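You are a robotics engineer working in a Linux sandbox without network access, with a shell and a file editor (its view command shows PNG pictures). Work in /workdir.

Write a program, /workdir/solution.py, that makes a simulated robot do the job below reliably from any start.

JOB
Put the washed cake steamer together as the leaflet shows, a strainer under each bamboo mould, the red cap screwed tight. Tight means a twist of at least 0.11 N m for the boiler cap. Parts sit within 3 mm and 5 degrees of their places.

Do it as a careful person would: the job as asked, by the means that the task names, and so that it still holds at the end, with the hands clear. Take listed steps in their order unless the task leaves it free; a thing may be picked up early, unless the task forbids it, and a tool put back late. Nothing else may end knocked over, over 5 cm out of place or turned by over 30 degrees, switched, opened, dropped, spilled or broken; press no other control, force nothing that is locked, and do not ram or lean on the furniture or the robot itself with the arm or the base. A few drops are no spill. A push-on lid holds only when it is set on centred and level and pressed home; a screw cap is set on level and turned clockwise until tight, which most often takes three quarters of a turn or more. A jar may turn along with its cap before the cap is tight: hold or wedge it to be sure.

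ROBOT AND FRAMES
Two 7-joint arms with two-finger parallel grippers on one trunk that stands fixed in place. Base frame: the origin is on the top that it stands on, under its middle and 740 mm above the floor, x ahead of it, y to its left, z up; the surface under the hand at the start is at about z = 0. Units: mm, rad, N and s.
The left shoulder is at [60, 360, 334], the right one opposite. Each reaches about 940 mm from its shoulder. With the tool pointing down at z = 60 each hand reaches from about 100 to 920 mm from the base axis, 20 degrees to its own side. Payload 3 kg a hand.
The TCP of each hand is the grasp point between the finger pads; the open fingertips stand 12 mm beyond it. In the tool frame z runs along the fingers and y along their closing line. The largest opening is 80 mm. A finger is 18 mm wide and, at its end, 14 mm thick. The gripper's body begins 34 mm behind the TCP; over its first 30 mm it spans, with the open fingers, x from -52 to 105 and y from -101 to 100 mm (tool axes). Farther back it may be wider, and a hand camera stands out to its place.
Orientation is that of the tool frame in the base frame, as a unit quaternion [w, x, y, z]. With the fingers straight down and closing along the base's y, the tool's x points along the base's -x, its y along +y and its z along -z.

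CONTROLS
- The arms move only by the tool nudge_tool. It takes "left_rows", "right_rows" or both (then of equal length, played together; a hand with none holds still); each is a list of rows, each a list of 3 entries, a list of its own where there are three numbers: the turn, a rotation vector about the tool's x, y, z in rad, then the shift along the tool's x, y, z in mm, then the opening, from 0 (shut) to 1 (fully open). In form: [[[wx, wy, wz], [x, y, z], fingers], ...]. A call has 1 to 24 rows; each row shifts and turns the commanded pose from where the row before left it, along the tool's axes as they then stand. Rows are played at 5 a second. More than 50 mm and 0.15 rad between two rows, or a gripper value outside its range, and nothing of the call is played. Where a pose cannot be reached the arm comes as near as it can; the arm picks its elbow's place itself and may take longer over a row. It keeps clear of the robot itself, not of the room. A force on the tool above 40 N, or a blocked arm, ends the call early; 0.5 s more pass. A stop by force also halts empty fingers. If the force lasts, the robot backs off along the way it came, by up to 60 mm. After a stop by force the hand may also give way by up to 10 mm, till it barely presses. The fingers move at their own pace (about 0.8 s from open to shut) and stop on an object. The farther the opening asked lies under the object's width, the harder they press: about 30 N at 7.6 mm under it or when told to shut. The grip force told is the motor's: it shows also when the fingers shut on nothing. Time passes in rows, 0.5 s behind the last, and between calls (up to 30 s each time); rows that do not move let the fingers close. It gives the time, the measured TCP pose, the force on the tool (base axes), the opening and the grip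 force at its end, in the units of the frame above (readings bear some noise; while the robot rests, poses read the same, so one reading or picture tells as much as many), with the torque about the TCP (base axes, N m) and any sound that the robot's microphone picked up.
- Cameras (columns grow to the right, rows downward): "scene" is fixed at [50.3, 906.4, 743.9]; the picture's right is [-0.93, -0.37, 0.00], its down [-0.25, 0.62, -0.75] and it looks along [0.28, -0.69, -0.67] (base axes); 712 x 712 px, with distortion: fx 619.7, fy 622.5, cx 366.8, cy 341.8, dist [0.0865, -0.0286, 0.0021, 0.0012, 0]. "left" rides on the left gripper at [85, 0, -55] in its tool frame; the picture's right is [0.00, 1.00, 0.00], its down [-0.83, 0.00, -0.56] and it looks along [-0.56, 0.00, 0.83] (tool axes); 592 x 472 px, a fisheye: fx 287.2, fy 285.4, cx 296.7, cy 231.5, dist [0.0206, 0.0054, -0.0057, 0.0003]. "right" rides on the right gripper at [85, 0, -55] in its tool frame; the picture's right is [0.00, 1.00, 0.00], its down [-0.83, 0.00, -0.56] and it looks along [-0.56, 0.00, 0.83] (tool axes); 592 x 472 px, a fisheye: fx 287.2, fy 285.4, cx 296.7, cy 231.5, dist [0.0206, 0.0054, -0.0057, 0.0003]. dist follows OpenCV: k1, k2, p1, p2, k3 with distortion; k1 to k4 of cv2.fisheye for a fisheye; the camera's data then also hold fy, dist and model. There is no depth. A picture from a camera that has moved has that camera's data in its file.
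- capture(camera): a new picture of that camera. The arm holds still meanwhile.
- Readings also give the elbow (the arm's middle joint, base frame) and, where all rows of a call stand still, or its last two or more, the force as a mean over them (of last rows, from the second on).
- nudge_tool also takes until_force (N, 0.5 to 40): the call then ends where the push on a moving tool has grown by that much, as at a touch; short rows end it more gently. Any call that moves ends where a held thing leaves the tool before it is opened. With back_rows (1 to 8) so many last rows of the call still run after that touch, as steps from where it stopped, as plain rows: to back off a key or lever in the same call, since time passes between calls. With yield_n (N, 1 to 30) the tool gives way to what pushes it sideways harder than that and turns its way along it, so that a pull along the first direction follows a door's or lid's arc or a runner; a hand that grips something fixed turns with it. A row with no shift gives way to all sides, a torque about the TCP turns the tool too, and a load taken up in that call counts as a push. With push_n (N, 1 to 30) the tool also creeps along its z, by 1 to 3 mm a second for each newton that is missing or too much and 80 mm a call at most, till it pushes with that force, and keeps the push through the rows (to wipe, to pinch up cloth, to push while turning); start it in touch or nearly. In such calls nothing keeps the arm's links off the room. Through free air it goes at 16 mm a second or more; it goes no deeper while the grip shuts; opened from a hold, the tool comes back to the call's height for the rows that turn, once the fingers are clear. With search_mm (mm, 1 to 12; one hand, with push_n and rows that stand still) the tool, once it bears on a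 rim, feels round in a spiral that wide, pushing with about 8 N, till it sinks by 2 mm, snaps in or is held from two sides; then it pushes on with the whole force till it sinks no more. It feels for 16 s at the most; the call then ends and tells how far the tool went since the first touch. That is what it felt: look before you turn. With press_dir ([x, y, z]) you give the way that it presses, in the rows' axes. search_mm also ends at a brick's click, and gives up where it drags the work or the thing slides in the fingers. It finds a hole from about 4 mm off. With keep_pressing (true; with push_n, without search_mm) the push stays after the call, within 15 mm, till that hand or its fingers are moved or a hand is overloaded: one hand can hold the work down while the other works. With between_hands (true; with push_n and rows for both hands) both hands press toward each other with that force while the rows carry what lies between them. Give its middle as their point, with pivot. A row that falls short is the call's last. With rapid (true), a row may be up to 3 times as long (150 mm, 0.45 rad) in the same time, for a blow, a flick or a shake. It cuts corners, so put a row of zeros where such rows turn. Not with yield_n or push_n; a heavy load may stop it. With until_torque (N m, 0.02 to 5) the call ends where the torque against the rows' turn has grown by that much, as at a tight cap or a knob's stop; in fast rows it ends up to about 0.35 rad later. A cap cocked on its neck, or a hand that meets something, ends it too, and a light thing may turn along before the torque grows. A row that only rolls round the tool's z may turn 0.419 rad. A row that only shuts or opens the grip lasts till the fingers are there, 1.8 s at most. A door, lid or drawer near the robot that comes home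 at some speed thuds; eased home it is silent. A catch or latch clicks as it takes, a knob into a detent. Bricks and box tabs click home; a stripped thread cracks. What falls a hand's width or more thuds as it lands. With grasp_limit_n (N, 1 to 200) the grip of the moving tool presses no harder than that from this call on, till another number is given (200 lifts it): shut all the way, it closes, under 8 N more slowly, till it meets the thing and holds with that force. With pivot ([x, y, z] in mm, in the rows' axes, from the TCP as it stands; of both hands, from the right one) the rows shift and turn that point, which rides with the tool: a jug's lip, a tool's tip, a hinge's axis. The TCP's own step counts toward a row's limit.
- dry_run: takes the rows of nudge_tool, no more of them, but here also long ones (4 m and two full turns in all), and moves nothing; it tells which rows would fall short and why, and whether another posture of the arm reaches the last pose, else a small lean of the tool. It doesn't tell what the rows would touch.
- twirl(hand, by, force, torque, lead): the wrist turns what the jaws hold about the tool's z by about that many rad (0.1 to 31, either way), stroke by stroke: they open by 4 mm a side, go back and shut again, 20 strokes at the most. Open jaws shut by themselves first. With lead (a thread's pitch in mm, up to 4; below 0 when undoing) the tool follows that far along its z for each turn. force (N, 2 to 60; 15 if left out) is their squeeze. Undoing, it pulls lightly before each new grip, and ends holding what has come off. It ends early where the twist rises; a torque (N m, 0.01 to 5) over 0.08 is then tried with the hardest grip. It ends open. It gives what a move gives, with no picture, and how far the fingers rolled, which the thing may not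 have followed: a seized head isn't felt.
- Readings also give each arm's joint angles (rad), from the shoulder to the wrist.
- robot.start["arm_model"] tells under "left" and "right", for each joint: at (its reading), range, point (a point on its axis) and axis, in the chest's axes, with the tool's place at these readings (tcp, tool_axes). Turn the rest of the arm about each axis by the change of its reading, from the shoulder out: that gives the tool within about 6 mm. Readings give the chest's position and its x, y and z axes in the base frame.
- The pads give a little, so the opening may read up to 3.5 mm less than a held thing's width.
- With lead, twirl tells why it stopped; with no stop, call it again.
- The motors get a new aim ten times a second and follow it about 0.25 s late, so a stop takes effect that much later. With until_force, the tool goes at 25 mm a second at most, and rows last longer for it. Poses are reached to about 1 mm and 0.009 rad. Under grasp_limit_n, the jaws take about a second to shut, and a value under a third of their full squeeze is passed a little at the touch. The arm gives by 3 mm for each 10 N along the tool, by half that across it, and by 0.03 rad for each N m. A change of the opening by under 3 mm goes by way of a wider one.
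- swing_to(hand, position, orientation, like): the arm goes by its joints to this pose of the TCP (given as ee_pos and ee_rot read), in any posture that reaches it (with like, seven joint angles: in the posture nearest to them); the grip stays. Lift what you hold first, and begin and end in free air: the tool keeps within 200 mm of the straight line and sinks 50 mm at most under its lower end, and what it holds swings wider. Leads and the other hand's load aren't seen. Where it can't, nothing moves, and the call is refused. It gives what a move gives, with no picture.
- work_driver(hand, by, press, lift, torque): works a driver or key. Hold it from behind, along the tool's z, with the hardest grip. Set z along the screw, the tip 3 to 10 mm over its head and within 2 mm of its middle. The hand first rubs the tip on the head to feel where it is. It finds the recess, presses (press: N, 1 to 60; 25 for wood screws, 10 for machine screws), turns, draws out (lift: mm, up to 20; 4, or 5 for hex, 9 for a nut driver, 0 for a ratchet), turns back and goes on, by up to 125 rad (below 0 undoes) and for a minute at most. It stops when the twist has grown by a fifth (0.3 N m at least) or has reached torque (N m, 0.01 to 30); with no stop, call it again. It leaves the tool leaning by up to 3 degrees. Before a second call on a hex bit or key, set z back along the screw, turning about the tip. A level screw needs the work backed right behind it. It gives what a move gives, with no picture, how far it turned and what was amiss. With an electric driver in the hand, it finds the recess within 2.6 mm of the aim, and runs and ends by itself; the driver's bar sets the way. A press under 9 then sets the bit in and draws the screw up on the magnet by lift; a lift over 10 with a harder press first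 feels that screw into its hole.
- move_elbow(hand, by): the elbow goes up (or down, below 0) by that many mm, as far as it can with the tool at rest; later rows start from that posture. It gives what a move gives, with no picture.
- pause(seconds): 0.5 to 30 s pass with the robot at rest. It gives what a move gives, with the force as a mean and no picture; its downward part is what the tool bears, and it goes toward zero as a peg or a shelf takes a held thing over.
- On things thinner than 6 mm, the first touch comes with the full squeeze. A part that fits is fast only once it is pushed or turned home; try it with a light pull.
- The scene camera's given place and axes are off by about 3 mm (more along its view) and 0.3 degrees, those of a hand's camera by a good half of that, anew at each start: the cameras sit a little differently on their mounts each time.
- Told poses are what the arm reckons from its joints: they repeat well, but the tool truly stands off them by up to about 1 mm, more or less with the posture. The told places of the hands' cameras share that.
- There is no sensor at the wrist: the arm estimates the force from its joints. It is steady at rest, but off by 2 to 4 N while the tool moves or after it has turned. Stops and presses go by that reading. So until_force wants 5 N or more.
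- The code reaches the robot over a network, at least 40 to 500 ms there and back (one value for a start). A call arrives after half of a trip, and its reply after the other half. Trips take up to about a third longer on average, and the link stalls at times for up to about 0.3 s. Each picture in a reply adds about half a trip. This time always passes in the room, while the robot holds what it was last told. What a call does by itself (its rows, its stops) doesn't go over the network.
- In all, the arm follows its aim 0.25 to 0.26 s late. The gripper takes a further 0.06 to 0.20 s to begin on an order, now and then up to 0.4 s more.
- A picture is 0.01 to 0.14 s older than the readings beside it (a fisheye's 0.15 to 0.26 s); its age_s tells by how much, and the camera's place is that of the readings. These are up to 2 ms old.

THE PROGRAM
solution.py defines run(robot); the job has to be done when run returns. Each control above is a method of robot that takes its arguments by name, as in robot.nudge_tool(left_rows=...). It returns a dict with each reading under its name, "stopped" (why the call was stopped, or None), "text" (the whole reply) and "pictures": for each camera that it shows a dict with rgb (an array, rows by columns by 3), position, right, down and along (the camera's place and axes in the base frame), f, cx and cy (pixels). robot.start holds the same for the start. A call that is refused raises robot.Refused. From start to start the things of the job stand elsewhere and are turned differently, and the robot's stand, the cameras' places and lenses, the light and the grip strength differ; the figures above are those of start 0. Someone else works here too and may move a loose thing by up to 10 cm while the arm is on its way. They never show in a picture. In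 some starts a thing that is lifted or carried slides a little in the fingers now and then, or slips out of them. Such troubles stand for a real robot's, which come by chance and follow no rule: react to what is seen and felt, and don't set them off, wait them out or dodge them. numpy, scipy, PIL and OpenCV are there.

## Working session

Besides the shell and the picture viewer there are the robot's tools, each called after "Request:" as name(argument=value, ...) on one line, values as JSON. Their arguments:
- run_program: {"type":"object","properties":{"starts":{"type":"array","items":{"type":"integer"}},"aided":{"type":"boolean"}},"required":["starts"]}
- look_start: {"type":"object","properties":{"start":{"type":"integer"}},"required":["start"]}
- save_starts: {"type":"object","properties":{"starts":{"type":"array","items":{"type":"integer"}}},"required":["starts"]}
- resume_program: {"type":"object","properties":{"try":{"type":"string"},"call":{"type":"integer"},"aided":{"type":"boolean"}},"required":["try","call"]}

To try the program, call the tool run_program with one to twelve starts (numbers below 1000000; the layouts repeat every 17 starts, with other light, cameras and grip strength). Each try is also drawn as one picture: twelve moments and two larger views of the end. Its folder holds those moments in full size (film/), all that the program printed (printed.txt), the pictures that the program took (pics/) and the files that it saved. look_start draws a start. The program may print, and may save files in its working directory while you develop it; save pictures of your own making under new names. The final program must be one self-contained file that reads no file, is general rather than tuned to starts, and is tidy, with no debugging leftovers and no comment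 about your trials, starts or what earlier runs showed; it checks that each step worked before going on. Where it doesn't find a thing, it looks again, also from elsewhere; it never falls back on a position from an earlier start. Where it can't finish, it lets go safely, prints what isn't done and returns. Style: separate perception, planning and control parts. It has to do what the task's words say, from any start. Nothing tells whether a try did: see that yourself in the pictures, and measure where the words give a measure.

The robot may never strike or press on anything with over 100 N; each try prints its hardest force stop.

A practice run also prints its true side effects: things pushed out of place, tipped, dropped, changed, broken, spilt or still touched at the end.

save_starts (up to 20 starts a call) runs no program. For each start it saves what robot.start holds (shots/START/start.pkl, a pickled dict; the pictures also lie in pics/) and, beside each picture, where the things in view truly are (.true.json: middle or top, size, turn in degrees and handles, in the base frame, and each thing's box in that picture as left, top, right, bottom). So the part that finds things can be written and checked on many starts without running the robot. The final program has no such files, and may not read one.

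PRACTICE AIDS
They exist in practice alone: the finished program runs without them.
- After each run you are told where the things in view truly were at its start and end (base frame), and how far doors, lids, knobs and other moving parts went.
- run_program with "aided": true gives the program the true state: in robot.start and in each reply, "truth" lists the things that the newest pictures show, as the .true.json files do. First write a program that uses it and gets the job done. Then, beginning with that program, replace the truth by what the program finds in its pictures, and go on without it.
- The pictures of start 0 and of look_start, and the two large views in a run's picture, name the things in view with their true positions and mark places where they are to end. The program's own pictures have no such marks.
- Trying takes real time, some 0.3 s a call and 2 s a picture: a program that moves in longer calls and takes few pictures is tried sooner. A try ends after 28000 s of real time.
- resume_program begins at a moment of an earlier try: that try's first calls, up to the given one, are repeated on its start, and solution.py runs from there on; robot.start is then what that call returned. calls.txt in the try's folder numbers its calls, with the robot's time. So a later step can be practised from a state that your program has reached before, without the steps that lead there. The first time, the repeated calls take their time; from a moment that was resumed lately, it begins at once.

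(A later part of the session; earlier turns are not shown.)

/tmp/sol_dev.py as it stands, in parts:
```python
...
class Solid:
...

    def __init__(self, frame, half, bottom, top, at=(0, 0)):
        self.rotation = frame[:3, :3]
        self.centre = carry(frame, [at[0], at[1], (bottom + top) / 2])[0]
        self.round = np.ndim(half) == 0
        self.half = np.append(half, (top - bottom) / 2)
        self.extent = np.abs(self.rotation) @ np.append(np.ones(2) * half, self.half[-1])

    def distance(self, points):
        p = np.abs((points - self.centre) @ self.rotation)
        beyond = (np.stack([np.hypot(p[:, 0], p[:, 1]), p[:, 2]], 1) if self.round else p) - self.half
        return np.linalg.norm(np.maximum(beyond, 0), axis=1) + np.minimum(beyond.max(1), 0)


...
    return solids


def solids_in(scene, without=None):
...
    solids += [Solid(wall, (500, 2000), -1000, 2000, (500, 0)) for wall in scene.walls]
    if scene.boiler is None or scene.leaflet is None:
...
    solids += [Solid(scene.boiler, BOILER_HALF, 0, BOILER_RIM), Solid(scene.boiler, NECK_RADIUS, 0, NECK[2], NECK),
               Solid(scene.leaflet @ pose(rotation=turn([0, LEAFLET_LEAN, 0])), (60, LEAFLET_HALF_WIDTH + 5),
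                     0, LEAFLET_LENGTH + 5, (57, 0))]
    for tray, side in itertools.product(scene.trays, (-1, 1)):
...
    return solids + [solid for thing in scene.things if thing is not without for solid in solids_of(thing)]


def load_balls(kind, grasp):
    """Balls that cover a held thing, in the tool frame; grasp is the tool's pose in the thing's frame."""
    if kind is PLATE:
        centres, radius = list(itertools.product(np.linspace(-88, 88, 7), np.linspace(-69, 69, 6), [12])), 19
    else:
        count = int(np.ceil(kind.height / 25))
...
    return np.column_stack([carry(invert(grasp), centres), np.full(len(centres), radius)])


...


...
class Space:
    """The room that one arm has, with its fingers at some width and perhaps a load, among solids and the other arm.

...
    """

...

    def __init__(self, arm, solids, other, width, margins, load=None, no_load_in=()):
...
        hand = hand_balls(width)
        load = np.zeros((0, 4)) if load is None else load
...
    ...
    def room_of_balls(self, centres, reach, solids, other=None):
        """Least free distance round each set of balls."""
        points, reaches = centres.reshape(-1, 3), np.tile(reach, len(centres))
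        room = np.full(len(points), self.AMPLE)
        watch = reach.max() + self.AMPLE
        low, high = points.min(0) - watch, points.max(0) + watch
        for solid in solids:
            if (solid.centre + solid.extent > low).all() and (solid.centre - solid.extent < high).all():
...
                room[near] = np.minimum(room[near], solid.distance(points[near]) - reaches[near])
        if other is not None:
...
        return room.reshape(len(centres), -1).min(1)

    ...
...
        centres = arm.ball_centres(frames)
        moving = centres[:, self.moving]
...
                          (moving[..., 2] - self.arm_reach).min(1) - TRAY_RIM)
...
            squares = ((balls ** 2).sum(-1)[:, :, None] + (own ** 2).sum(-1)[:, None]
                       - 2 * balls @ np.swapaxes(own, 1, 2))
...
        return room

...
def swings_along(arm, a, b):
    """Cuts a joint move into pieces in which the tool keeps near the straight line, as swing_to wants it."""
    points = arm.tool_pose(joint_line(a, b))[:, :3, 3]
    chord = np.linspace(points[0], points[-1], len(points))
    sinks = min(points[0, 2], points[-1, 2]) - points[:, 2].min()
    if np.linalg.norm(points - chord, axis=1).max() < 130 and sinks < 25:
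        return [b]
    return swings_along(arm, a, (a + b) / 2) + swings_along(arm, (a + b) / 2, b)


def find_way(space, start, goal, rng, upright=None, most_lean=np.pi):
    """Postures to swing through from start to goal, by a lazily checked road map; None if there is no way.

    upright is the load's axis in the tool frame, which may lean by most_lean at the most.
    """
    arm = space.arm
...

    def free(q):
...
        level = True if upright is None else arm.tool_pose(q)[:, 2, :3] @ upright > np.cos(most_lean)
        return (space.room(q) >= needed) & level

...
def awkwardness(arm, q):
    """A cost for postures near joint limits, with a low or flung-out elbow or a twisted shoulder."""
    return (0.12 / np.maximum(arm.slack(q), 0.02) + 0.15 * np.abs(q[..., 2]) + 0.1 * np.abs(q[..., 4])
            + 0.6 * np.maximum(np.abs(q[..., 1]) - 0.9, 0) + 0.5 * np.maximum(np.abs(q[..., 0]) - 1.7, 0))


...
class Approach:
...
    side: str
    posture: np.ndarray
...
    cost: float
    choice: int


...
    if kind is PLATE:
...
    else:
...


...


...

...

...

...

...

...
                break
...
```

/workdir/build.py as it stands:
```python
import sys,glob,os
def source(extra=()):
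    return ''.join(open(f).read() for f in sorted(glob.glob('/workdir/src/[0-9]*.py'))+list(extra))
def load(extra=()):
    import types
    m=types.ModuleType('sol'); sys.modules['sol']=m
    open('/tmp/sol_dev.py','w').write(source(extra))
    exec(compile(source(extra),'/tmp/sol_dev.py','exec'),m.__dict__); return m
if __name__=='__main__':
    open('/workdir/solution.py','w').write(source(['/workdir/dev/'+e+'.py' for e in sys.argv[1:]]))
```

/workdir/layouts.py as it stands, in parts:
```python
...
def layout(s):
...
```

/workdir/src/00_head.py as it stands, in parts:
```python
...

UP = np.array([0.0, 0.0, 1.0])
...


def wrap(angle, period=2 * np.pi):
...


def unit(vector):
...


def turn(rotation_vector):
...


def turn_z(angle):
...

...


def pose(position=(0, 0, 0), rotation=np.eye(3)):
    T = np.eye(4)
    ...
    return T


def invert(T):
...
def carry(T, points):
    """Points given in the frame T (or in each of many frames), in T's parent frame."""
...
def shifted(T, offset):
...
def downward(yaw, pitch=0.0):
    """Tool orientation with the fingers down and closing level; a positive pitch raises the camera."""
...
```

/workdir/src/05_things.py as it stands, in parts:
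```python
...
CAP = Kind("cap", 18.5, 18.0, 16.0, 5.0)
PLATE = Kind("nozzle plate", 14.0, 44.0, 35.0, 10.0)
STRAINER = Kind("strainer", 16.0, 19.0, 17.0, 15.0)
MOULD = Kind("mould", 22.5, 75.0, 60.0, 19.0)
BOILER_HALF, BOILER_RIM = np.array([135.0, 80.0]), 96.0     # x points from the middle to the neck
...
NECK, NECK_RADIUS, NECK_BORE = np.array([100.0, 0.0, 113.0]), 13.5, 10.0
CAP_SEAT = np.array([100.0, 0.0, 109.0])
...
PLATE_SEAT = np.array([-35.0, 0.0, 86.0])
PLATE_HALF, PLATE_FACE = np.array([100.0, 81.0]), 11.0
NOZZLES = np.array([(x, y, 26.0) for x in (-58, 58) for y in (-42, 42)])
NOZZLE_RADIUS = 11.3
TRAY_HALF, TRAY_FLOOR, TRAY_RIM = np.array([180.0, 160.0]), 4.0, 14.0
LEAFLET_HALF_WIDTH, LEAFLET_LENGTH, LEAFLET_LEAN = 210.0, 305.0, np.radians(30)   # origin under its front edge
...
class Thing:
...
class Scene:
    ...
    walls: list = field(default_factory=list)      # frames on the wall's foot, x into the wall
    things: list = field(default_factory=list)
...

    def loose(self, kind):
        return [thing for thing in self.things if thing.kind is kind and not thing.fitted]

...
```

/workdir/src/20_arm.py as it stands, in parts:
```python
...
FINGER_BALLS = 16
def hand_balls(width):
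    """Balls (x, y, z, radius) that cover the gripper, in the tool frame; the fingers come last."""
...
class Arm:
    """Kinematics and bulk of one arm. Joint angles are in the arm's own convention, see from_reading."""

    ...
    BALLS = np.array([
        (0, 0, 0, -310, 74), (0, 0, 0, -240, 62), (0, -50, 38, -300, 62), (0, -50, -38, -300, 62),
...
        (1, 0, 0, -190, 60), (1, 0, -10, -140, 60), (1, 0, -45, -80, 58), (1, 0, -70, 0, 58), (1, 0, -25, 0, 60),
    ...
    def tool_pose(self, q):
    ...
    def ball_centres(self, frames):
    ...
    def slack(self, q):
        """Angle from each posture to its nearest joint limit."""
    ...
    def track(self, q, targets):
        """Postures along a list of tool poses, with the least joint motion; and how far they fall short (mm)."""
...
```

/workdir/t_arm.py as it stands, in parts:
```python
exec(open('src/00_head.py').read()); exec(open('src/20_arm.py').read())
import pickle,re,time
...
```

View /workdir/my/a.png

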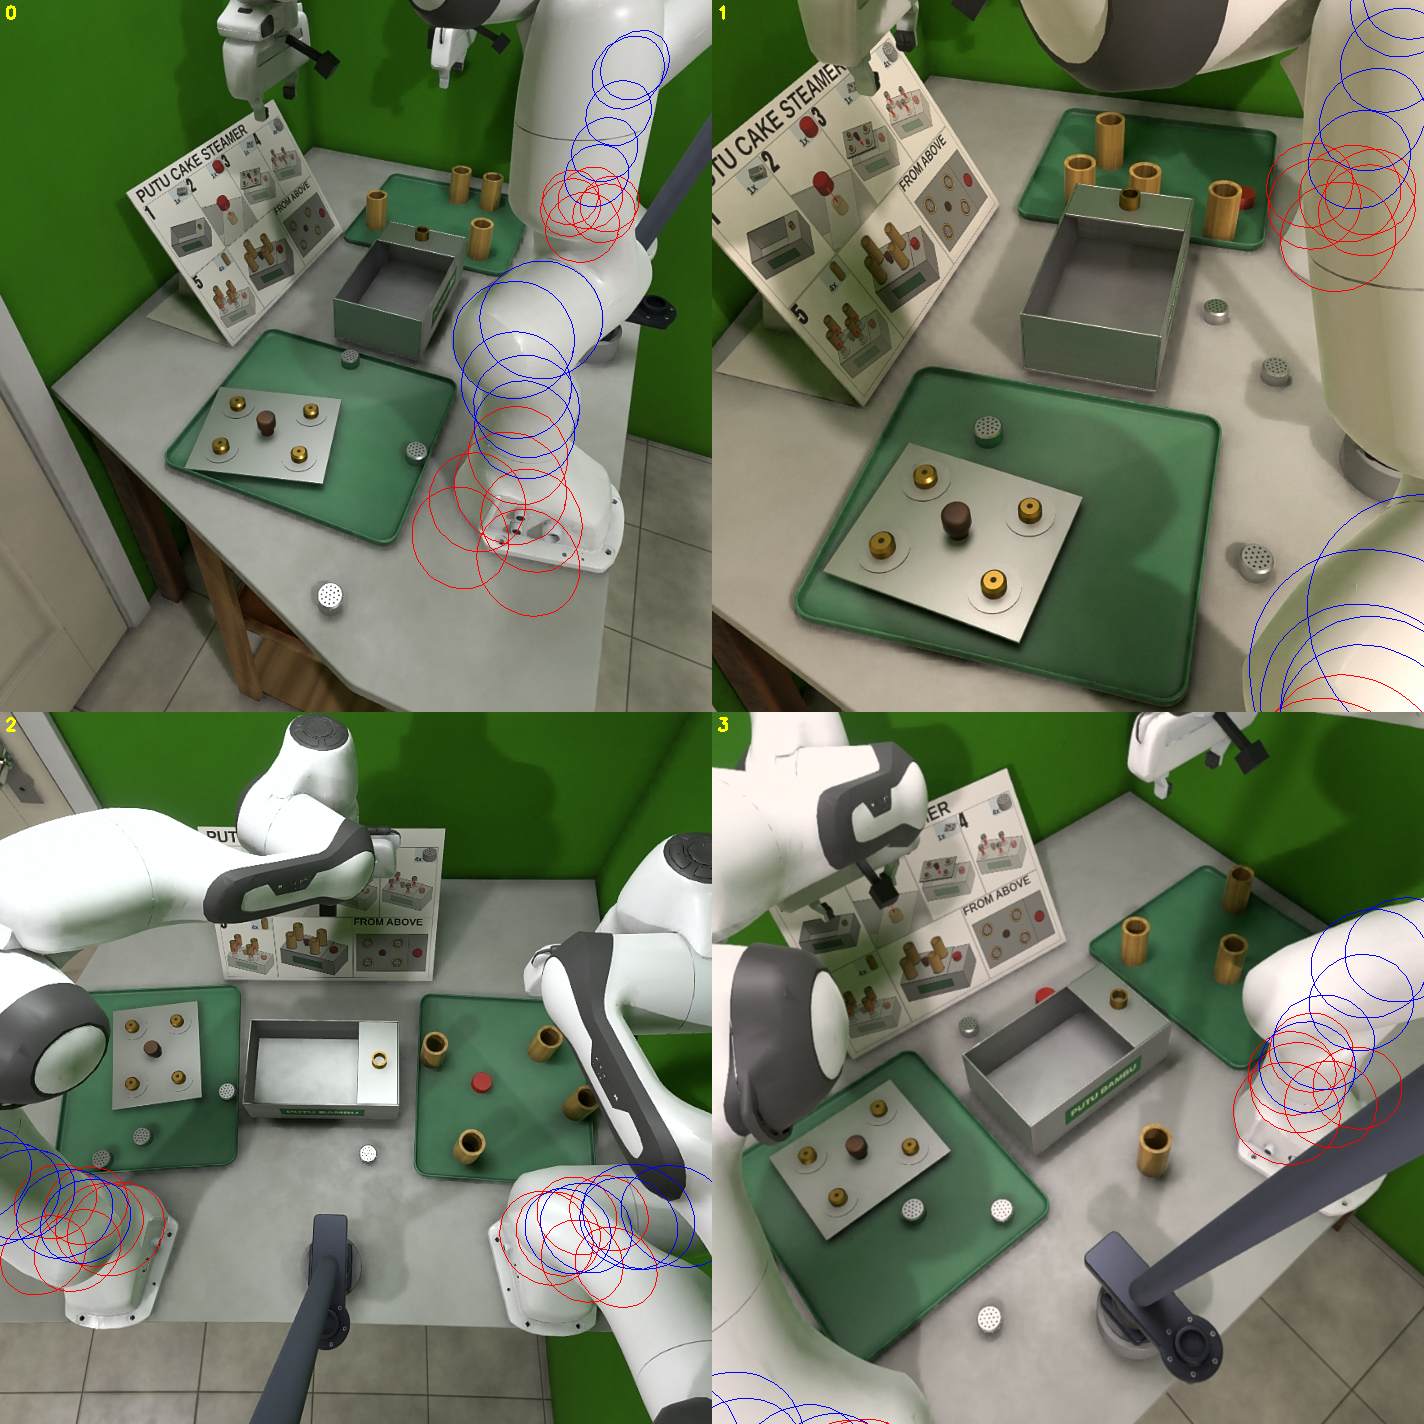

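```bash
cd /workdir && python3 - <<'EOF'
p='src/20_arm.py'; s=open(p).read()
s=s.replace('''(0, 35, -50, -295, 62), (0, -35, -50, -295, 62),
        (0, 42, -105, -300, 60), (0, -42, -105, -300, 60),''','''(0, -50, 38, -300, 62), (0, -50, -38, -300, 62),
        (0, -105, 38, -295, 60), (0, -105, -38, -295, 60),''')
open(p,'w').write(s)

p='src/05_things.py'; s=open(p).read()
s=s.replace('''    things: list = field(default_factory=list)

''','''    things: list = field(default_factory=list)
    fixed_camera: np.ndarray = None

''')
open(p,'w').write(s)
EOF
cat > src/25_plan.py <<'EOF'


# ======================================================================================
# Planning: free space and ways through it
# ======================================================================================

class Solid:
    """A box (half its length and width) or a cylinder (a radius) between two heights of a frame."""

    def __init__(self, frame, half, bottom, top, at=(0, 0)):
        self.rotation = frame[:3, :3]
        self.centre = carry(frame, [at[0], at[1], (bottom + top) / 2])[0]
        self.round = np.ndim(half) == 0
        self.half = np.append(half, (top - bottom) / 2)
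        self.extent = np.abs(self.rotation) @ np.append(np.ones(2) * half, self.half[-1])

    def distance(self, points):
        p = np.abs((points - self.centre) @ self.rotation)
        beyond = (np.stack([np.hypot(p[:, 0], p[:, 1]), p[:, 2]], 1) if self.round else p) - self.half
        return np.linalg.norm(np.maximum(beyond, 0), axis=1) + np.minimum(beyond.max(1), 0)


def solids_of(thing):
    if thing.kind is not PLATE:
        return [Solid(thing.pose, thing.kind.radius, 0, thing.kind.height)]
    return ([Solid(thing.pose, PLATE_HALF, 0, PLATE_FACE), Solid(thing.pose, PLATE.radius, 0, PLATE.height)]
            + [Solid(thing.pose, NOZZLE_RADIUS, 0, nozzle[2], nozzle) for nozzle in NOZZLES])


def mast_solids(camera):
    """The stand between the arms. Its pole leans back, and toward the fixed camera where it carries that."""
    foot = np.array([0.0, 0.0, 107.0])
    tips = [np.array([-170.0, 0.0, 900.0])]
    if np.hypot(*camera[:2]) < 350:
        tips.append(camera - [130, 0, 150])
    solids = [Solid(pose(), 49, 0, 68), Solid(pose(), 32, 68, 88), Solid(pose(), (97, 25), 87, 108, (-24, 0)),
              Solid(pose(camera), 70, -70, 70)]
    for tip in tips:
        pole = pose(foot, aligned(tip - foot))
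        solids += [Solid(pole, 22, 0, 150), Solid(pole, 40, 150, 400), Solid(pole, 65, 400, 1000)]
    return solids


def solids_in(scene, without=None):
    """Everything that the arms must not touch. Till the table has been surveyed, all that could stand on it."""
    solids = mast_solids(scene.fixed_camera)
    solids += [Solid(wall, (500, 2000), -1000, 2000, (500, 0)) for wall in scene.walls]
    if scene.boiler is None or scene.leaflet is None:
        return solids + [Solid(pose(), (330, 900), 0, 125, (470, 0)), Solid(pose(), (130, 900), 0, 275, (700, 0))]
    solids += [Solid(scene.boiler, BOILER_HALF, 0, BOILER_RIM), Solid(scene.boiler, NECK_RADIUS, 0, NECK[2], NECK),
               Solid(scene.leaflet @ pose(rotation=turn([0, LEAFLET_LEAN, 0])), (60, LEAFLET_HALF_WIDTH + 5),
                     0, LEAFLET_LENGTH + 5, (57, 0))]
    for tray, side in itertools.product(scene.trays, (-1, 1)):
        solids += [Solid(tray, (3, TRAY_HALF[1]), 0, TRAY_RIM, (side * (TRAY_HALF[0] - 3), 0)),
                   Solid(tray, (TRAY_HALF[0], 3), 0, TRAY_RIM, (0, side * (TRAY_HALF[1] - 3)))]
    return solids + [solid for thing in scene.things if thing is not without for solid in solids_of(thing)]


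def load_balls(kind, grasp):
    """Balls that cover a held thing, in the tool frame; grasp is the tool's pose in the thing's frame."""
    if kind is PLATE:
        centres, radius = list(itertools.product(np.linspace(-88, 88, 7), np.linspace(-69, 69, 6), [12])), 19
    else:
        count = int(np.ceil(kind.height / 25))
        centres, radius = [(0, 0, (k + 0.5) * kind.height / count) for k in range(count)], kind.radius + 2
    return np.column_stack([carry(invert(grasp), centres), np.full(len(centres), radius)])


def bulk(arm, q):
    """Balls that cover a whole arm, in the base frame."""
    frames = arm.frames(q)
    hand = np.array([(0, -62, -62, 56), (0, 62, -62, 56), (0, 0, -62, 58), (85, 0, -68, 35), (0, -35, -5, 35),
                     (0, 35, -5, 35)], float)
    return np.vstack([np.column_stack([arm.ball_centres(frames), arm.radii]),
                      np.column_stack([carry(frames[8], hand[:, :3]), hand[:, 3]])])


@dataclass(frozen=True)
class Margins:
    arm: float
    body: float
    finger: float


WORK, TRAVEL = Margins(14, 4.5, 2), Margins(18, 20, 18)


class Space:
    """The room that one arm has, with its fingers at some width and perhaps a load, among solids and the other arm.

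    A room of zero means that the margins are just kept. The load also stays out of the solids in no_load_in.
    """

    AMPLE = 25.0

    def __init__(self, arm, solids, other, width, margins, load=None, no_load_in=()):
        self.arm, self.solids, self.other, self.no_load_in = arm, solids, other, no_load_in
        hand = hand_balls(width)
        load = np.zeros((0, 4)) if load is None else load
        self.body, self.load = slice(0, len(hand) - FINGER_BALLS), slice(len(hand), None)
        self.tool_balls = np.vstack([hand, load])
        self.tool_reach = self.tool_balls[:, 3] + margins.finger
        self.tool_reach[self.body] += margins.body - margins.finger
        self.moving = arm.link > 1
        self.arm_reach = arm.radii[self.moving] + margins.arm

    def room_of_balls(self, centres, reach, solids, other=None):
        """Least free distance round each set of balls."""
        points, reaches = centres.reshape(-1, 3), np.tile(reach, len(centres))
        room = np.full(len(points), self.AMPLE)
        watch = reach.max() + self.AMPLE
        low, high = points.min(0) - watch, points.max(0) + watch
        for solid in solids:
            if (solid.centre + solid.extent > low).all() and (solid.centre - solid.extent < high).all():
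                near = np.flatnonzero(np.abs(points[:, 2] - solid.centre[2]) < solid.extent[2] + watch)
                near = near[(np.abs(points[near, :2] - solid.centre[:2]) < solid.extent[:2] + watch).all(1)]
                room[near] = np.minimum(room[near], solid.distance(points[near]) - reaches[near])
        if other is not None:
            other = other[((other[:, :3] + other[:, 3:] > low) & (other[:, :3] - other[:, 3:] < high)).all(1)]
            if len(other):
                room = np.minimum(room, (cdist(points, other[:, :3]) - other[:, 3]).min(1) - reaches - 10)
        return room.reshape(len(centres), -1).min(1)

    def room_of_tool(self, poses):
        centres = carry(poses, self.tool_balls[:, :3])
        room = self.room_of_balls(centres, self.tool_reach, self.solids, self.other)
        room = np.minimum(room, (centres[:, self.body, 2] - self.tool_reach[self.body]).min(1) - TRAY_FLOOR)
        if self.no_load_in:
            room = np.minimum(room, self.room_of_balls(centres[:, self.load], self.tool_reach[self.load],
                                                       self.no_load_in))
        return room

    def room_of_arm(self, frames):
        """The room of the links, and that between the far end of the arm and its own near end."""
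        arm = self.arm
        centres = arm.ball_centres(frames)
        moving = centres[:, self.moving]
        room = np.minimum(self.room_of_balls(moving, self.arm_reach, self.solids, self.other),
                          (moving[..., 2] - self.arm_reach).min(1) - TRAY_RIM)
        tool = self.tool_balls[::3]
        for balls, radii, near_end in ((carry(frames[:, 8], tool[:, :3]), tool[:, 3] + 14, arm.link <= 4),
                                       (centres[:, arm.link >= 5], arm.radii[arm.link >= 5] + 10, arm.link <= 2)):
            own = centres[:, near_end]
            squares = ((balls ** 2).sum(-1)[:, :, None] + (own ** 2).sum(-1)[:, None]
                       - 2 * balls @ np.swapaxes(own, 1, 2))
            gaps = np.sqrt(np.maximum(squares, 0)) - radii[:, None] - arm.radii[near_end]
            room = np.minimum(room, gaps.min((1, 2)))
        return room

    def room(self, q):
        frames = self.arm.frames(q)
        return np.minimum(self.room_of_tool(frames[:, 8]), self.room_of_arm(frames))


JOINT_WEIGHT = np.array([1.0, 1.0, 0.8, 0.8, 0.5, 0.5, 0.25])


def effort(a, b):
    return np.linalg.norm((a - b) * JOINT_WEIGHT, axis=-1)


def joint_line(a, b):
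    return a + np.linspace(0, 1, int(effort(a, b) / 0.02) + 3)[:, None] * (b - a)


def swings_along(arm, a, b):
    """Cuts a joint move into pieces in which the tool keeps near the straight line, as swing_to wants it."""
    points = arm.tool_pose(joint_line(a, b))[:, :3, 3]
    chord = np.linspace(points[0], points[-1], len(points))
    sinks = min(points[0, 2], points[-1, 2]) - points[:, 2].min()
    if np.linalg.norm(points - chord, axis=1).max() < 130 and sinks < 25:
        return [b]
    return swings_along(arm, a, (a + b) / 2) + swings_along(arm, (a + b) / 2, b)


def find_way(space, start, goal, rng, upright=None, most_lean=np.pi):
    """Postures to swing through from start to goal, by a lazily checked road map; None if there is no way.

    upright is the load's axis in the tool frame, which may lean by most_lean at the most.
    """
    arm = space.arm
    end_rooms = np.minimum(space.room(np.array([start, goal])), 0) - 1

    def free(q):
        needed = np.minimum(0, np.minimum(end_rooms[0] + 60 * effort(q, start), end_rooms[1] + 60 * effort(q, goal)))
        level = True if upright is None else arm.tool_pose(q)[:, 2, :3] @ upright > np.cos(most_lean)
        return (space.room(q) >= needed) & level

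    def raised(q):
        return arm.track(q, [shifted(arm.tool_pose(q), rise * UP) for rise in (40, 80, 130, 190, 260)])[0]

    def levelled(q):
        if upright is None:
            return q
        tools = arm.tool_pose(q)
        tools[:, :3, :3] = turn(np.cross(tools[:, :3, :3] @ upright, UP)) @ tools[:, :3, :3]
        return arm.track(q, [tools])[0][:, 0]

    nodes = np.vstack([start, goal, raised(start), raised(goal)])
    known = {}
    for spread in (0.0, 0.25, 0.5, 0.8, 1.2):
        if spread:
            ends = nodes[rng.integers(12, size=(2, 160))]
            fresh = ends[0] + rng.random((160, 1)) * (ends[1] - ends[0]) + rng.normal(0, spread, (160, 7))
            fresh = np.clip(levelled(np.clip(fresh, arm.low, arm.high)), arm.low + 0.1, arm.high - 0.1)
            nodes = np.vstack([nodes, fresh[free(fresh)][:50]])
        cost = effort(nodes[:, None], nodes[None]) + 0.3
        cost[2:][arm.slack(nodes[2:]) < 0.03] = np.inf
        for (i, j), passable in known.items():
            if not passable:
                cost[i, j] = cost[j, i] = np.inf
        for _ in range(120):
            length, before = dijkstra(cost, indices=0, return_predecessors=True)
            if not np.isfinite(length[1]):
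                break
            route = [1]
            while route[0] != 0:
                route.insert(0, before[route[0]])
            for i, j in zip(route, route[1:]):
                if (i, j) not in known:
                    line = joint_line(nodes[i], nodes[j])
                    known[i, j] = free(line[2::6]).all() and free(line).all()
                if not known[i, j]:
                    cost[i, j] = cost[j, i] = np.inf
                    break
            else:
                return [q for i, j in zip(route, route[1:]) for q in swings_along(arm, nodes[i], nodes[j])]
    return None


# ======================================================================================
# Planning: grasps
# ======================================================================================

FINGER_GAP = 6.5
YAWS = np.radians(np.arange(0, 360, 7.5))


def opening_for(kind):
    return 2 * (kind.radius + (2 if kind is PLATE else 1) * FINGER_GAP)


def awkwardness(arm, q):
    """A cost for postures near joint limits, with a low or flung-out elbow or a twisted shoulder."""
    return (0.12 / np.maximum(arm.slack(q), 0.02) + 0.15 * np.abs(q[..., 2]) + 0.1 * np.abs(q[..., 4])
            + 0.6 * np.maximum(np.abs(q[..., 1]) - 0.9, 0) + 0.5 * np.maximum(np.abs(q[..., 0]) - 1.7, 0))


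def tightness(room):
    return 10 / (np.maximum(room, 0) + 2.5)


@dataclass
class Approach:
    """A way to work: swing to the posture at the first pose, go across to the second and straight down to the third."""
    side: str
    posture: np.ndarray
    poses: np.ndarray
    cost: float
    choice: int


def approaches(work, travel, targets, aside=0.0, least_height=60):
    """The best approaches to each of some tool poses; aside moves the first pose away from the camera's side."""
    arm = work.arm
    back = -aside * unit(np.cross(targets[:, :3, 1], -UP) * [1, 1, 0])
    height = np.full(len(targets), np.nan)
    for rise in (180, 140, 110, 85, 60):
        if rise >= least_height:
            above = shifted(targets, rise * UP)
            height[np.minimum(travel.room_of_tool(above), travel.room_of_tool(shifted(above, back))) > 0] = rise
    tool_room = work.room_of_tool(targets)
    found = [(index, q) for index in np.flatnonzero(np.isfinite(height) & (tool_room > 0))
             for q in arm.postures(targets[index], 48) if arm.slack(q) > 0.06]
    if not found:
        return []
    choice, q = (np.array(column) for column in zip(*found))
    room = np.minimum(tool_room[choice], work.room_of_arm(arm.frames(q)))
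    order = np.argsort(awkwardness(arm, q) + tightness(room))
    order = order[room[order] > 0]
    best = np.concatenate([order[choice[order] == index][:24:2] for index in np.unique(choice)])
    if not len(best):
        return []
    choice, q, room = choice[best], q[best], room[best]
    above = shifted(targets[choice], height[choice, None] * UP)
    first = shifted(above, back[choice])
    steps = [shifted(targets[choice], share * height[choice, None] * UP) for share in (0.2, 0.4, 0.6, 0.8, 1)]
    path, short = arm.track(q, steps + [first])
    room = np.minimum(room, work.room(path.reshape(-1, 7)).reshape(len(q), -1).min(1))
    path = np.concatenate([q[:, None], path], 1)
    bustle = np.abs(np.diff(path, axis=1)).sum(1).max(1)
    good = (room > 0) & (short < 1) & (arm.slack(path).min(1) > 0.06) & (travel.room(path[:, -1]) > 0) & (bustle < 1.3)
    cost = tightness(room) + awkwardness(arm, path).max(1) + bustle
    return [Approach(arm.side, path[k, -1], np.array([first[k], above[k], targets[choice[k]]]), cost[k], choice[k])
            for k in np.flatnonzero(good)]


def grasps_for(kind):
    """Tool poses in an upright thing's frame, with a cost: leaning, off-centre and shallow grips are second best."""
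    if kind is PLATE:
        styles = itertools.product((0, 10, -10, 20, 30), [0], [0])
    else:
        styles = itertools.product((0, 8, -8, 16, -16, -23, -29, 24, 32, 39, 46), (0, -5, 5), (0, 4))
    return [(pose([ahead, 0, kind.grip + higher], downward(0, np.radians(pitch))),
             0.035 * abs(pitch) + 0.14 * abs(ahead) + 0.15 * higher) for pitch, ahead, higher in styles]


def spun(frame, grasp, angles):
    """The grasp on a thing at that frame, turned about the thing's axis by each of the angles."""
    spins = np.tile(np.eye(4), (len(angles), 1, 1))
    spins[:, :3, :3] = turn(np.outer(angles, UP))
    return frame @ spins @ grasp


class Planner:
    """Chooses arms, grasps and ways in the scene as it is known."""

    def __init__(self, scene, arms):
        self.scene, self.arms = scene, arms
        self.rng = np.random.default_rng(0)
        self.rest = {side: self.resting_posture(arm) for side, arm in arms.items()}

    @staticmethod
    def resting_posture(arm):
        """Upright over the arm's own foot, where it is least in the other one's way."""
        postures = arm.postures(pose(arm.shoulder + [320, 0, 266], downward(0, 0.5)), 200)
        return postures[np.argmin(np.abs(postures[:, [0, 2]]).sum(1))]

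    def space(self, side, width, margins, thing=None, grasp=None, other_posture=None):
        """The space of one arm beside the other at rest. A thing with a grasp is carried; one without is worked on."""
        other = self.arms[OTHER[side]]
        other_bulk = bulk(other, self.rest[other.side] if other_posture is None else other_posture)
        load = None if grasp is None else load_balls(thing.kind, grasp)
        no_load_in = []
        if load is not None and thing.kind is CAP:
            no_load_in = [Solid(self.scene.boiler, (95, BOILER_HALF[1] - 5), 0, 2000, (-45, 0))]
        return Space(self.arms[side], solids_in(self.scene, thing), other_bulk, width, margins, load, no_load_in)

    def places(self, side, thing, grasp, seat, spins):
        """Approaches that bring a thing, held by that grasp, to its seat at any of the spins."""
        width = opening_for(thing.kind)
        aside = 0 if thing.kind is PLATE else 8 + 45 * max(grasp[2, 0], 0)
        return approaches(self.space(side, width, WORK, thing), self.space(side, width, TRAVEL, thing, grasp),
                          spun(seat, grasp, spins), aside, 85 if thing.kind is MOULD else 60)

    def pick(self, thing, seat, postures, avoid=()):
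        """The best approach to grip a thing such that the same arm can then set it on the seat; None if none."""
        width, best, best_cost = opening_for(thing.kind), None, np.inf
        work = {side: self.space(side, width, WORK, thing) for side in self.arms}
        for grasp, style_cost in sorted(grasps_for(thing.kind), key=lambda style: style[1]):
            if style_cost + 1.6 > best_cost:
                break
            targets = spun(thing.pose, grasp, YAWS)
            for side in self.arms:
                promise = style_cost + tightness(work[side].room_of_tool(targets)) + 1.2
                worth = np.flatnonzero(promise < min(best_cost, style_cost + tightness(0) + 1.2))
                if not len(worth):
                    continue
                picks = approaches(work[side], self.space(side, width, TRAVEL, thing, grasp), targets[worth])
                picks = [way for way in picks if style_cost + way.cost + 0.7 < best_cost
                         and not any(side == s and effort(way.posture, q) < 0.4 for s, q in avoid)]
                if not picks:
                    continue
                spins = YAWS if thing.kind is PLATE else YAWS[::2]
                places = self.places(side, thing, grasp, seat, spins) if seat is not None else []
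                if seat is not None and not places:
                    continue
                cost = np.array([style_cost + way.cost + 0.15 * effort(way.posture, postures[side]) for way in picks])
                if places:
                    onward = (0.25 * effort(np.array([way.posture for way in picks])[:, None],
                                            np.array([way.posture for way in places])[None])
                              + 0.7 * np.array([way.cost for way in places]))
                    if thing.kind is PLATE:
                        mismatch = YAWS[[worth[way.choice] for way in picks], None] - YAWS[[way.choice for way in places]]
                        onward[np.abs(wrap(mismatch, np.pi)) > 0.01] = np.inf
                    cost += onward.min(1)
                if cost.min() < best_cost:
                    best, best_cost = picks[cost.argmin()], cost.min()
        return best
EOF
python3 - <<'EOF'
p='/workdir/src/00_head.py'; s=open(p).read()
s=s.replace('''def pose(position''','''def aligned(axis):
    """The least turn that takes z to the given direction."""
    across = np.cross(UP, unit(axis))
    return turn(unit(across) * np.arctan2(np.linalg.norm(across), unit(axis)[2]))


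def pose(position''')
s=s.replace('''UP = np.array([0.0, 0.0, 1.0])
''','''UP = np.array([0.0, 0.0, 1.0])
OTHER = {"left": "right", "right": "left"}
''')
open(p,'w').write(s)
EOF
cat > t_feas.py <<'EOF'
import build,pickle,time,sys,numpy as np
from layouts import layout
S=build.load(); globals().update({k:v for k,v in S.__dict__.items() if not k.startswith('__')})
KINDS={'boiler cap':CAP,'nozzle plate':PLATE,'steam strainer':STRAINER,'bamboo mould':MOULD}
def scene_of(s):
    sc=Scene(); sc.fixed_camera=np.array(pickle.load(open(f'shots/{s}/start.pkl','rb'))['pictures']['scene']['position'])
    for t in layout(s):
        c=t['centre']; y=np.radians(t['yaw']); f=t['foot_top_z'][0]
        if t['name'] in KINDS: sc.things.append(Thing(KINDS[t['name']],pose([c[0],c[1],f],turn_z(y))))
        elif 'boiler' in t['name']: sc.boiler=pose([c[0],c[1],0],turn_z(y))
        elif 'leaflet' in t['name']: sc.leaflet=pose([c[0],c[1],0],turn_z(y+np.pi/2))@pose([-96.5,0,0])
        elif 'tray' in t['name']: sc.trays.append(pose([c[0],c[1],0],turn_z(y+np.pi/2)))
    by=sc.boiler[1,3]
    if len(sc.trays)<2: sc.trays.append(pose([350,by+320,0]))
    sc.walls=[pose([0,by-560,0],turn_z(-np.pi/2)),pose([790,0,0])]
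    return sc
st=pickle.load(open('shots/4/start.pkl','rb'))
arms={h:Arm(h,st['arm_model'][h],np.array(st['chest position'])) for h in('left','right')}
if __name__=='__main__':
  for s in (map(int,sys.argv[1:]) if sys.argv[1:] else range(17)):
    sc=scene_of(s); P=Planner(sc,arms); out=[]; t00=time.time()
    plate=sc.boiler@pose(PLATE_SEAT)
    seats=[(CAP,sc.boiler@pose(CAP_SEAT)),(PLATE,plate)]+[(k,plate@pose([n[0],n[1],11.5])) for k in(STRAINER,MOULD) for n in NOZZLES]
    for kind,seat in seats:
        if not sc.loose(kind): continue
        th=sc.loose(kind)[0]; t0=time.time()
        w=P.pick(th,seat,P.rest); t1=time.time()-t0
        if w is None: r='NONE'
        else:
            g=invert(th.pose)@w.poses[2]; r='%s p%d a%d h%d c%.1f'%(w.side[0],round(np.degrees(np.arcsin(g[2,0]))),np.hypot(*g[:2,3]).round(),g[2,3]-kind.grip,w.cost)
            way=find_way(P.space(w.side,opening_for(kind),TRAVEL),P.rest[w.side],w.posture,P.rng)
            pl=min(P.places(w.side,th,g,seat,[0,np.pi] if kind is PLATE else YAWS),key=lambda a:a.cost+0.3*effort(a.posture,w.posture))
            way2=find_way(P.space(w.side,2*kind.radius,TRAVEL,th,g),w.posture,pl.posture,P.rng,invert(g)[:3,2],0.4 if kind is PLATE else 0.8)
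            r+=' w%s/%s'%(way and len(way),way2 and len(way2))
        out.append('%s(%d,%d) %s [%.0f+%.0f]'%(kind.name[0],*th.pose[:2,3],r,t1,time.time()-t0-t1))
        th.pose=seat; th.fitted=True
    print(s,'%.0fs'%(time.time()-t00),' | '.join(out),flush=True)
EOF
export OMP_NUM_THREADS=1 OPENBLAS_NUM_THREADS=1; (timeout 550 python3 t_feas.py 0 1 2 3 4 5 6 7 8 > /tmp/f1.txt 2>&1 & timeout 550 python3 t_feas.py 9 10 11 12 13 14 15 16 > /tmp/f2.txt 2>&1; wait); cat /tmp/f1.txt /tmp/f2.txt
```

```text
0 54s c(178,-85) l p0 a0 h0 c1.3 w3/2 [1+0] | n(415,401) l p0 a0 h0 c1.3 w1/2 [3+0] | s(195,354) r p-29 a0 h4 c1.7 w2/1 [6+0] | s(222,593) l p0 a0 h0 c1.6 w2/2 [27+0] | s(363,208) r p-16 a0 h4 c1.9 w3/2 [5+0] | m(486,-223) r p0 a0 h0 c0.8 w1/2 [1+0] | m(348,-402) l p-8 a0 h0 c1.0 w2/1 [5+0] | m(273,-397) l p-16 a0 h0 c0.9 w2/1 [5+0] | m(246,-196) l p0 a0 h0 c0.6 w2/2 [0+0]
1 52s c(485,-55) l p0 a0 h0 c1.1 w1/2 [1+0] | n(406,365) r p-10 a0 h0 c0.9 w2/2 [4+0] | s(205,404) r p-29 a0 h3 c1.5 w2/1 [11+0] | s(166,125) r p0 a0 h0 c0.8 w3/2 [4+0] | s(139,21) r p0 a0 h0 c1.5 w2/2 [12+1] | s(491,137) r p16 a0 h4 c1.2 w2/2 [5+0] | m(242,-303) l p-8 a0 h0 c0.8 w2/2 [7+0] | m(389,-435) r p16 a0 h0 c1.2 w2/1 [2+0] | m(489,72) r p0 a0 h0 c0.8 w1/2 [0+0] | m(305,-414) l p-16 a0 h0 c0.8 w2/1 [3+0]
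2 42s c(201,-175) l p-16 a0 h0 c1.4 w3/2 [1+0] | n(409,249) r p0 a0 h0 c0.6 w2/2 [3+0] | s(228,209) r p0 a0 h0 c0.6 w2/1 [8+0] | s(149,-24) l p0 a0 h0 c1.6 w3/2 [4+0] | s(154,35) l p0 a0 h0 c1.7 w3/2 [12+0] | m(447,-533) r p0 a0 h0 c0.9 w1/1 [0+0] | m(385,-438) r p8 a0 h0 c1.2 w1/1 [4+0] | m(144,-100) l p0 a0 h0 c1.0 w3/2 [1+0] | m(238,-417) l p24 a0 h0 c1.0 w2/1 [6+0]
3 51s c(407,-422) r p8 a0 h0 c1.8 w2/2 [1+0] | n(348,392) r p-10 a0 h0 c0.9 w2/1 [4+0] | s(180,117) r p0 a0 h0 c0.9 w3/2 [3+0] | s(268,285) r p0 a0 h0 c0.7 w2/1 [8+0] | s(450,228) r p0 a0 h0 c0.8 w2/2 [8+0] | s(280,560) l p0 a0 h0 c1.7 w2/2 [20+0] | m(346,-200) l p8 a0 h0 c0.6 w2/2 [2+0] | m(493,-387) r p0 a0 h0 c0.8 w1/1 [0+0] | m(169,-43) l p0 a0 h0 c1.1 w2/2 [1+0] | m(303,-345) l p0 a0 h0 c0.8 w2/1 [1+0]
4 39s c(327,-268) l p0 a0 h0 c0.7 w2/1 [0+0] | n(376,348) r p0 a0 h0 c0.8 w2/2 [2+0] | s(300,206) r p-16 a5 h4 c1.5 w3/2 [4+0] | s(216,349) r p-23 a0 h4 c1.1 w2/1 [9+0] | s(175,413) l p-16 a0 h4 c2.4 w2/3 [5+0] | s(189,-57) l p0 a0 h0 c1.5 w3/2 [5+0] | m(282,-437) l p-23 a0 h0 c1.0 w2/1 [5+0] | m(395,-383) r p8 a0 h0 c1.2 w1/1 [6+0] | m(379,-177) l p0 a0 h0 c0.9 w2/2 [1+0] | m(199,-234) l p0 a0 h0 c0.8 w2/2 [1+0]
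5 30s c(309,-319) l p0 a0 h0 c0.8 w2/2 [0+0] | n(411,352) r p0 a0 h0 c1.0 w2/1 [3+0] | s(189,464) l p-16 a0 h3 c3.2 w2/2 [7+0] | s(203,368) r p-29 a0 h3 c1.3 w2/1 [6+0] | s(212,262) r p0 a0 h0 c0.8 w2/2 [5+0] | s(154,6) r p0 a0 h0 c1.4 w3/2 [5+0] | m(475,4) r p-8 a0 h0 c0.8 w1/2 [1+0] | m(467,-412) r p0 a0 h0 c0.9 w1/1 [1+0] | m(323,-228) l p0 a0 h0 c0.6 w2/2 [0+0] | m(204,-257) l p0 a0 h0 c0.9 w2/2 [1+0]
6 76s c(202,-247) l p0 a0 h0 c1.2 w2/1 [0+0] | n(420,345) r p0 a0 h0 c1.0 w2/1 [4+0] | s(316,552) l p16 a0 h0 c1.2 w1/1 [24+0] | s(152,115) r p0 a0 h0 c0.9 w3/2 [6+0] | s(196,372) r p-29 a0 h4 c1.8 w2/2 [4+0] | s(282,397) r p-8 a0 h0 c1.1 w2/2 [21+0] | m(491,-33) r p0 a0 h0 c0.8 w1/2 [0+0] | m(275,-355) l p-8 a0 h0 c0.9 w2/1 [5+0] | m(460,-269) r p0 a0 h0 c0.9 w1/2 [2+0] | m(384,-382) l p8 a0 h0 c0.8 w2/1 [5+0]
7 70s c(470,-240) l p32 a0 h0 c1.6 w2/2 [2+0] | n(420,145) l p0 a0 h0 c0.9 w1/2 [3+0] | s(115,143) r p8 a0 h0 c0.8 w2/1 [26+0] | s(297,136) r p0 a0 h0 c0.7 w2/1 [11+0] | s(217,46) l p0 a0 h0 c1.5 w2/2 [11+0] | s(506,-107) l p8 a0 h0 c0.9 w2/2 [2+0] | m(311,-509) r p24 a0 h0 c1.1 w1/2 [9+0] | m(445,-417) r p0 a0 h0 c1.0 w1/1 [1+0] | m(139,-165) l p0 a0 h0 c0.9 w3/1 [1+0] | m(416,-642) r p0 a0 h0 c0.8 w1/1 [1+0]
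8 56s c(254,-203) l p0 a0 h0 c0.7 w2/1 [0+0] | n(420,345) r p0 a0 h0 c1.0 w2/1 [4+0] | s(308,426) r p-16 a0 h0 c1.0 w2/1 [25+0] | s(255,338) r p-8 a0 h0 c0.9 w2/1 [18+0] | s(486,84) r p0 a0 h0 c1.1 w2/2 [2+0] | m(479,-293) r p0 a0 h0 c0.9 w1/2 [1+0] | m(483,-414) r p0 a0 h0 c0.9 w1/1 [0+0] | m(323,-311) l p0 a0 h0 c0.6 w2/1 [1+0] | m(319,-416) l p-8 a0 h0 c1.0 w2/1 [3+0]
9 33s c(160,-113) l p0 a0 h0 c1.0 w3/2 [1+0] | n(420,245) r p0 a0 h0 c0.6 w2/2 [3+0] | s(240,110) r p0 a0 h4 c1.7 w2/2 [4+0] | s(95,-17) l p39 a0 h4 c2.6 w2/2 [3+0] | s(499,-98) l p0 a0 h3 c1.2 w1/2 [1+0] | s(176,-32) l p0 a0 h0 c1.2 w3/2 [5+0] | m(210,-279) l p0 a0 h0 c1.0 w3/4 [2+0] | m(473,-425) r p0 a0 h0 c0.9 w1/1 [1+0] | m(474,-174) l p8 a0 h0 c0.7 w2/2 [1+0] | m(332,-485) r p24 a0 h0 c1.0 w1/1 [10+0]
10 51s c(246,-409) l p-16 a0 h0 c1.4 w2/1 [4+0] | n(418,309) r p0 a0 h0 c0.8 w2/2 [3+0] | s(129,180) r p8 a0 h0 c0.8 w2/2 [8+0] | s(413,427) l p0 a0 h0 c1.2 w1/1 [19+0] | s(240,261) r p0 a0 h0 c0.7 w2/2 [10+0] | m(232,-191) l p8 a0 h0 c0.6 w2/2 [3+0] | m(451,-422) r p0 a0 h0 c1.0 w1/1 [1+0] | m(496,-63) r p0 a0 h0 c0.8 w1/2 [0+0] | m(199,-273) l p-8 a0 h0 c0.7 w2/2 [1+0]
11 103s c(353,-644) r p-16 a0 h0 c2.1 w3/2 [4+0] | n(412,140) l p0 a0 h0 c0.9 w1/2 [3+0] | s(344,3) r p24 a0 h4 c1.8 w1/2 [7+0] | s(244,350) r p-16 a0 h0 c0.9 w2/1 [18+0] | s(117,-173) l p8 a0 h0 c0.8 w2/2 [17+0] | s(226,186) r p0 a0 h0 c0.7 w2/1 [18+0] | m(404,-442) r p8 a0 h0 c1.1 w1/2 [6+0] | m(433,-640) r p0 a0 h0 c0.8 w1/1 [1+0] | m(248,-446) l p-29 a0 h0 c1.1 w2/1 [12+0] | m(196,-564) r p39 a0 h0 c1.1 w1/1 [15+0]
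12 49s c(194,-451) r p46 a5 h0 c2.3 w1/2 [3+0] | n(412,193) l p0 a0 h0 c1.0 w1/2 [2+0] | s(128,155) r p-8 a0 h0 c0.7 w2/1 [15+0] | s(423,66) l p0 a0 h0 c0.8 w1/2 [5+0] | s(203,-193) l p-16 a0 h0 c1.4 w3/2 [5+0] | s(124,-104) l p0 a0 h0 c1.0 w3/3 [9+0] | m(427,-385) r p8 a0 h0 c1.0 w1/2 [3+0] | m(410,-515) r p0 a0 h0 c1.1 w1/1 [2+0] | m(333,-386) l p0 a0 h0 c1.0 w2/2 [0+0] | m(219,-365) l p-23 a0 h0 c1.5 w2/2 [3+0]
13 76s c(150,-99) l p0 a0 h0 c1.0 w3/None [1+2] | n(403,180) l p0 a0 h0 c1.0 w1/2 [2+0] | s(232,359) r p-16 a0 h0 c1.1 w2/1 [19+0] | s(494,28) l p0 a0 h3 c1.7 w1/2 [4+0] | s(217,-105) l p39 a0 h4 c1.1 wNone/2 [5+3] | s(317,11) l p-16 a0 h3 c1.7 w2/2 [8+0] | m(392,-588) r p0 a0 h0 c1.0 w1/1 [4+0] | m(476,-290) r p16 a0 h0 c0.7 w1/1 [2+0] | m(258,-441) l p-23 a0 h0 c1.1 w2/1 [11+0] | m(211,-580) r p24 a0 h0 c1.3 w1/1 [14+0]
14 54s c(422,-407) r p0 a0 h0 c2.1 w2/2 [4+0] | n(414,369) l p10 a0 h0 c1.0 w1/2 [5+0] | s(226,442) r p-29 a0 h4 c1.6 w2/1 [21+0] | s(214,384) r p32 a0 h0 c1.1 w2/1 [10+0] | s(195,242) r p0 a0 h0 c1.4 w2/2 [4+0] | m(497,-193) r p0 a0 h0 c0.8 w1/2 [1+0] | m(236,-370) l p-23 a0 h0 c0.8 w2/1 [5+0] | m(406,-275) l p0 a0 h0 c0.6 w2/1 [1+0] | m(497,-407) r p0 a0 h0 c0.8 w1/1 [0+0]
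15 48s c(204,-275) l p0 a0 h0 c1.1 w2/2 [1+0] | n(410,337) r p0 a0 h0 c0.9 w2/2 [3+0] | s(241,225) r p0 a0 h0 c0.8 w2/2 [2+0] | s(278,360) r p0 a0 h0 c1.2 w2/1 [14+0] | s(221,401) r p32 a0 h0 c1.0 w2/2 [16+0] | s(156,130) r p0 a0 h0 c1.0 w3/3 [6+0] | m(482,32) r p0 a0 h0 c1.0 w1/2 [0+0] | m(318,-371) l p0 a0 h0 c0.8 w2/1 [2+0] | m(390,-210) l p0 a0 h0 c0.6 w2/2 [0+0] | m(478,-271) r p0 a0 h0 c0.9 w1/1 [1+0]
16 58s c(136,-489) r p8 a0 h0 c2.7 w4/3 [3+0] | n(420,145) l p0 a0 h0 c0.9 w1/2 [3+0] | s(386,282) r p0 a0 h4 c1.5 w2/1 [11+0] | s(176,-233) l p8 a0 h0 c1.2 w3/3 [3+0] | s(121,245) r p-16 a0 h0 c0.9 w2/2 [8+0] | s(171,-143) l p0 a0 h0 c0.8 w3/2 [2+0] | m(189,-555) r p39 a0 h0 c1.2 w1/2 [17+0] | m(463,-467) r p0 a0 h0 c0.9 w1/1 [2+0] | m(480,-292) l p0 a0 h0 c1.0 w2/2 [1+0] | m(375,-572) r p8 a0 h0 c1.0 w1/1 [5+0]
```

```bash
cd /workdir && cat > t_way.py <<'EOF'
from t_feas import *
sc=scene_of(13); P=Planner(sc,arms); th=sc.loose(CAP)[0]; seat=sc.boiler@pose(CAP_SEAT)
w=P.pick(th,seat,P.rest); g=invert(th.pose)@w.poses[2]; print(w.side,w.posture.round(2),w.poses[0].round(1))
pls=sorted(P.places(w.side,th,g,seat,YAWS),key=lambda a:a.cost+0.3*effort(a.posture,w.posture)); pl=pls[0]; print(pl.posture.round(2),pl.poses[0].round(1))
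sp=P.space(w.side,37,TRAVEL,th,g); L=joint_line(w.posture,pl.posture); print(sp.room(L).round(0)); print(sp.arm.tool_pose(L)[::4,:3,3].round())
for seed in range(4):
    t=time.time(); r=find_way(sp,w.posture,pl.posture,np.random.default_rng(seed),invert(g)[:3,2],0.8); print(r and len(r),time.time()-t)
EOF
python3 t_way.py
```

```text
left [-0.62  0.38 -0.67 -2.47  0.59  2.71 -2.35] [[ -1.    0.2   0.  150. ]
 [  0.2   1.    0.  -99. ]
 [  0.    0.   -1.   76. ]
 [  0.    0.    0.    1. ]]
[-1.15  0.62 -0.01 -1.57  0.01  2.18 -1.03] [[  -0.6    0.8    0.   339.9]
 [   0.8    0.6    0.  -281.3]
 [   0.     0.    -1.   185. ]
 [   0.     0.     0.     1. ]]
[ 21.  23.  25.  25.  25.  24.  22.  20.  18.  15.  13.  12.  10.  10.
   9.   5.   1.  -3.  -7. -11. -14. -18. -22. -26. -29. -33. -36. -35.
 -38. -42. -45. -49. -52. -55. -55. -52. -50. -47. -44. -41. -39. -36.
 -33. -31. -28. -25. -23. -20. -17. -15. -12.  -9.  -7.  -4.  -1.   1.
   4.   7.  10.  12.  15.  18.]
[[ 150.  -99.   76.]
 [ 167. -114.   79.]
 [ 183. -129.   83.]
 [ 199. -143.   87.]
 [ 215. -156.   92.]
 [ 231. -168.   97.]
 [ 246. -180.  102.]
 [ 260. -192.  108.]
 [ 273. -203.  114.]
 [ 286. -214.  122.]
 [ 298. -225.  130.]
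 [ 308. -236.  138.]
 [ 318. -246.  148.]
 [ 326. -257.  158.]
 [ 333. -268.  170.]
 [ 339. -279.  182.]]
None 1.5754485130310059
3 0.21394968032836914
3 0.17767119407653809
3 0.40208983421325684
```

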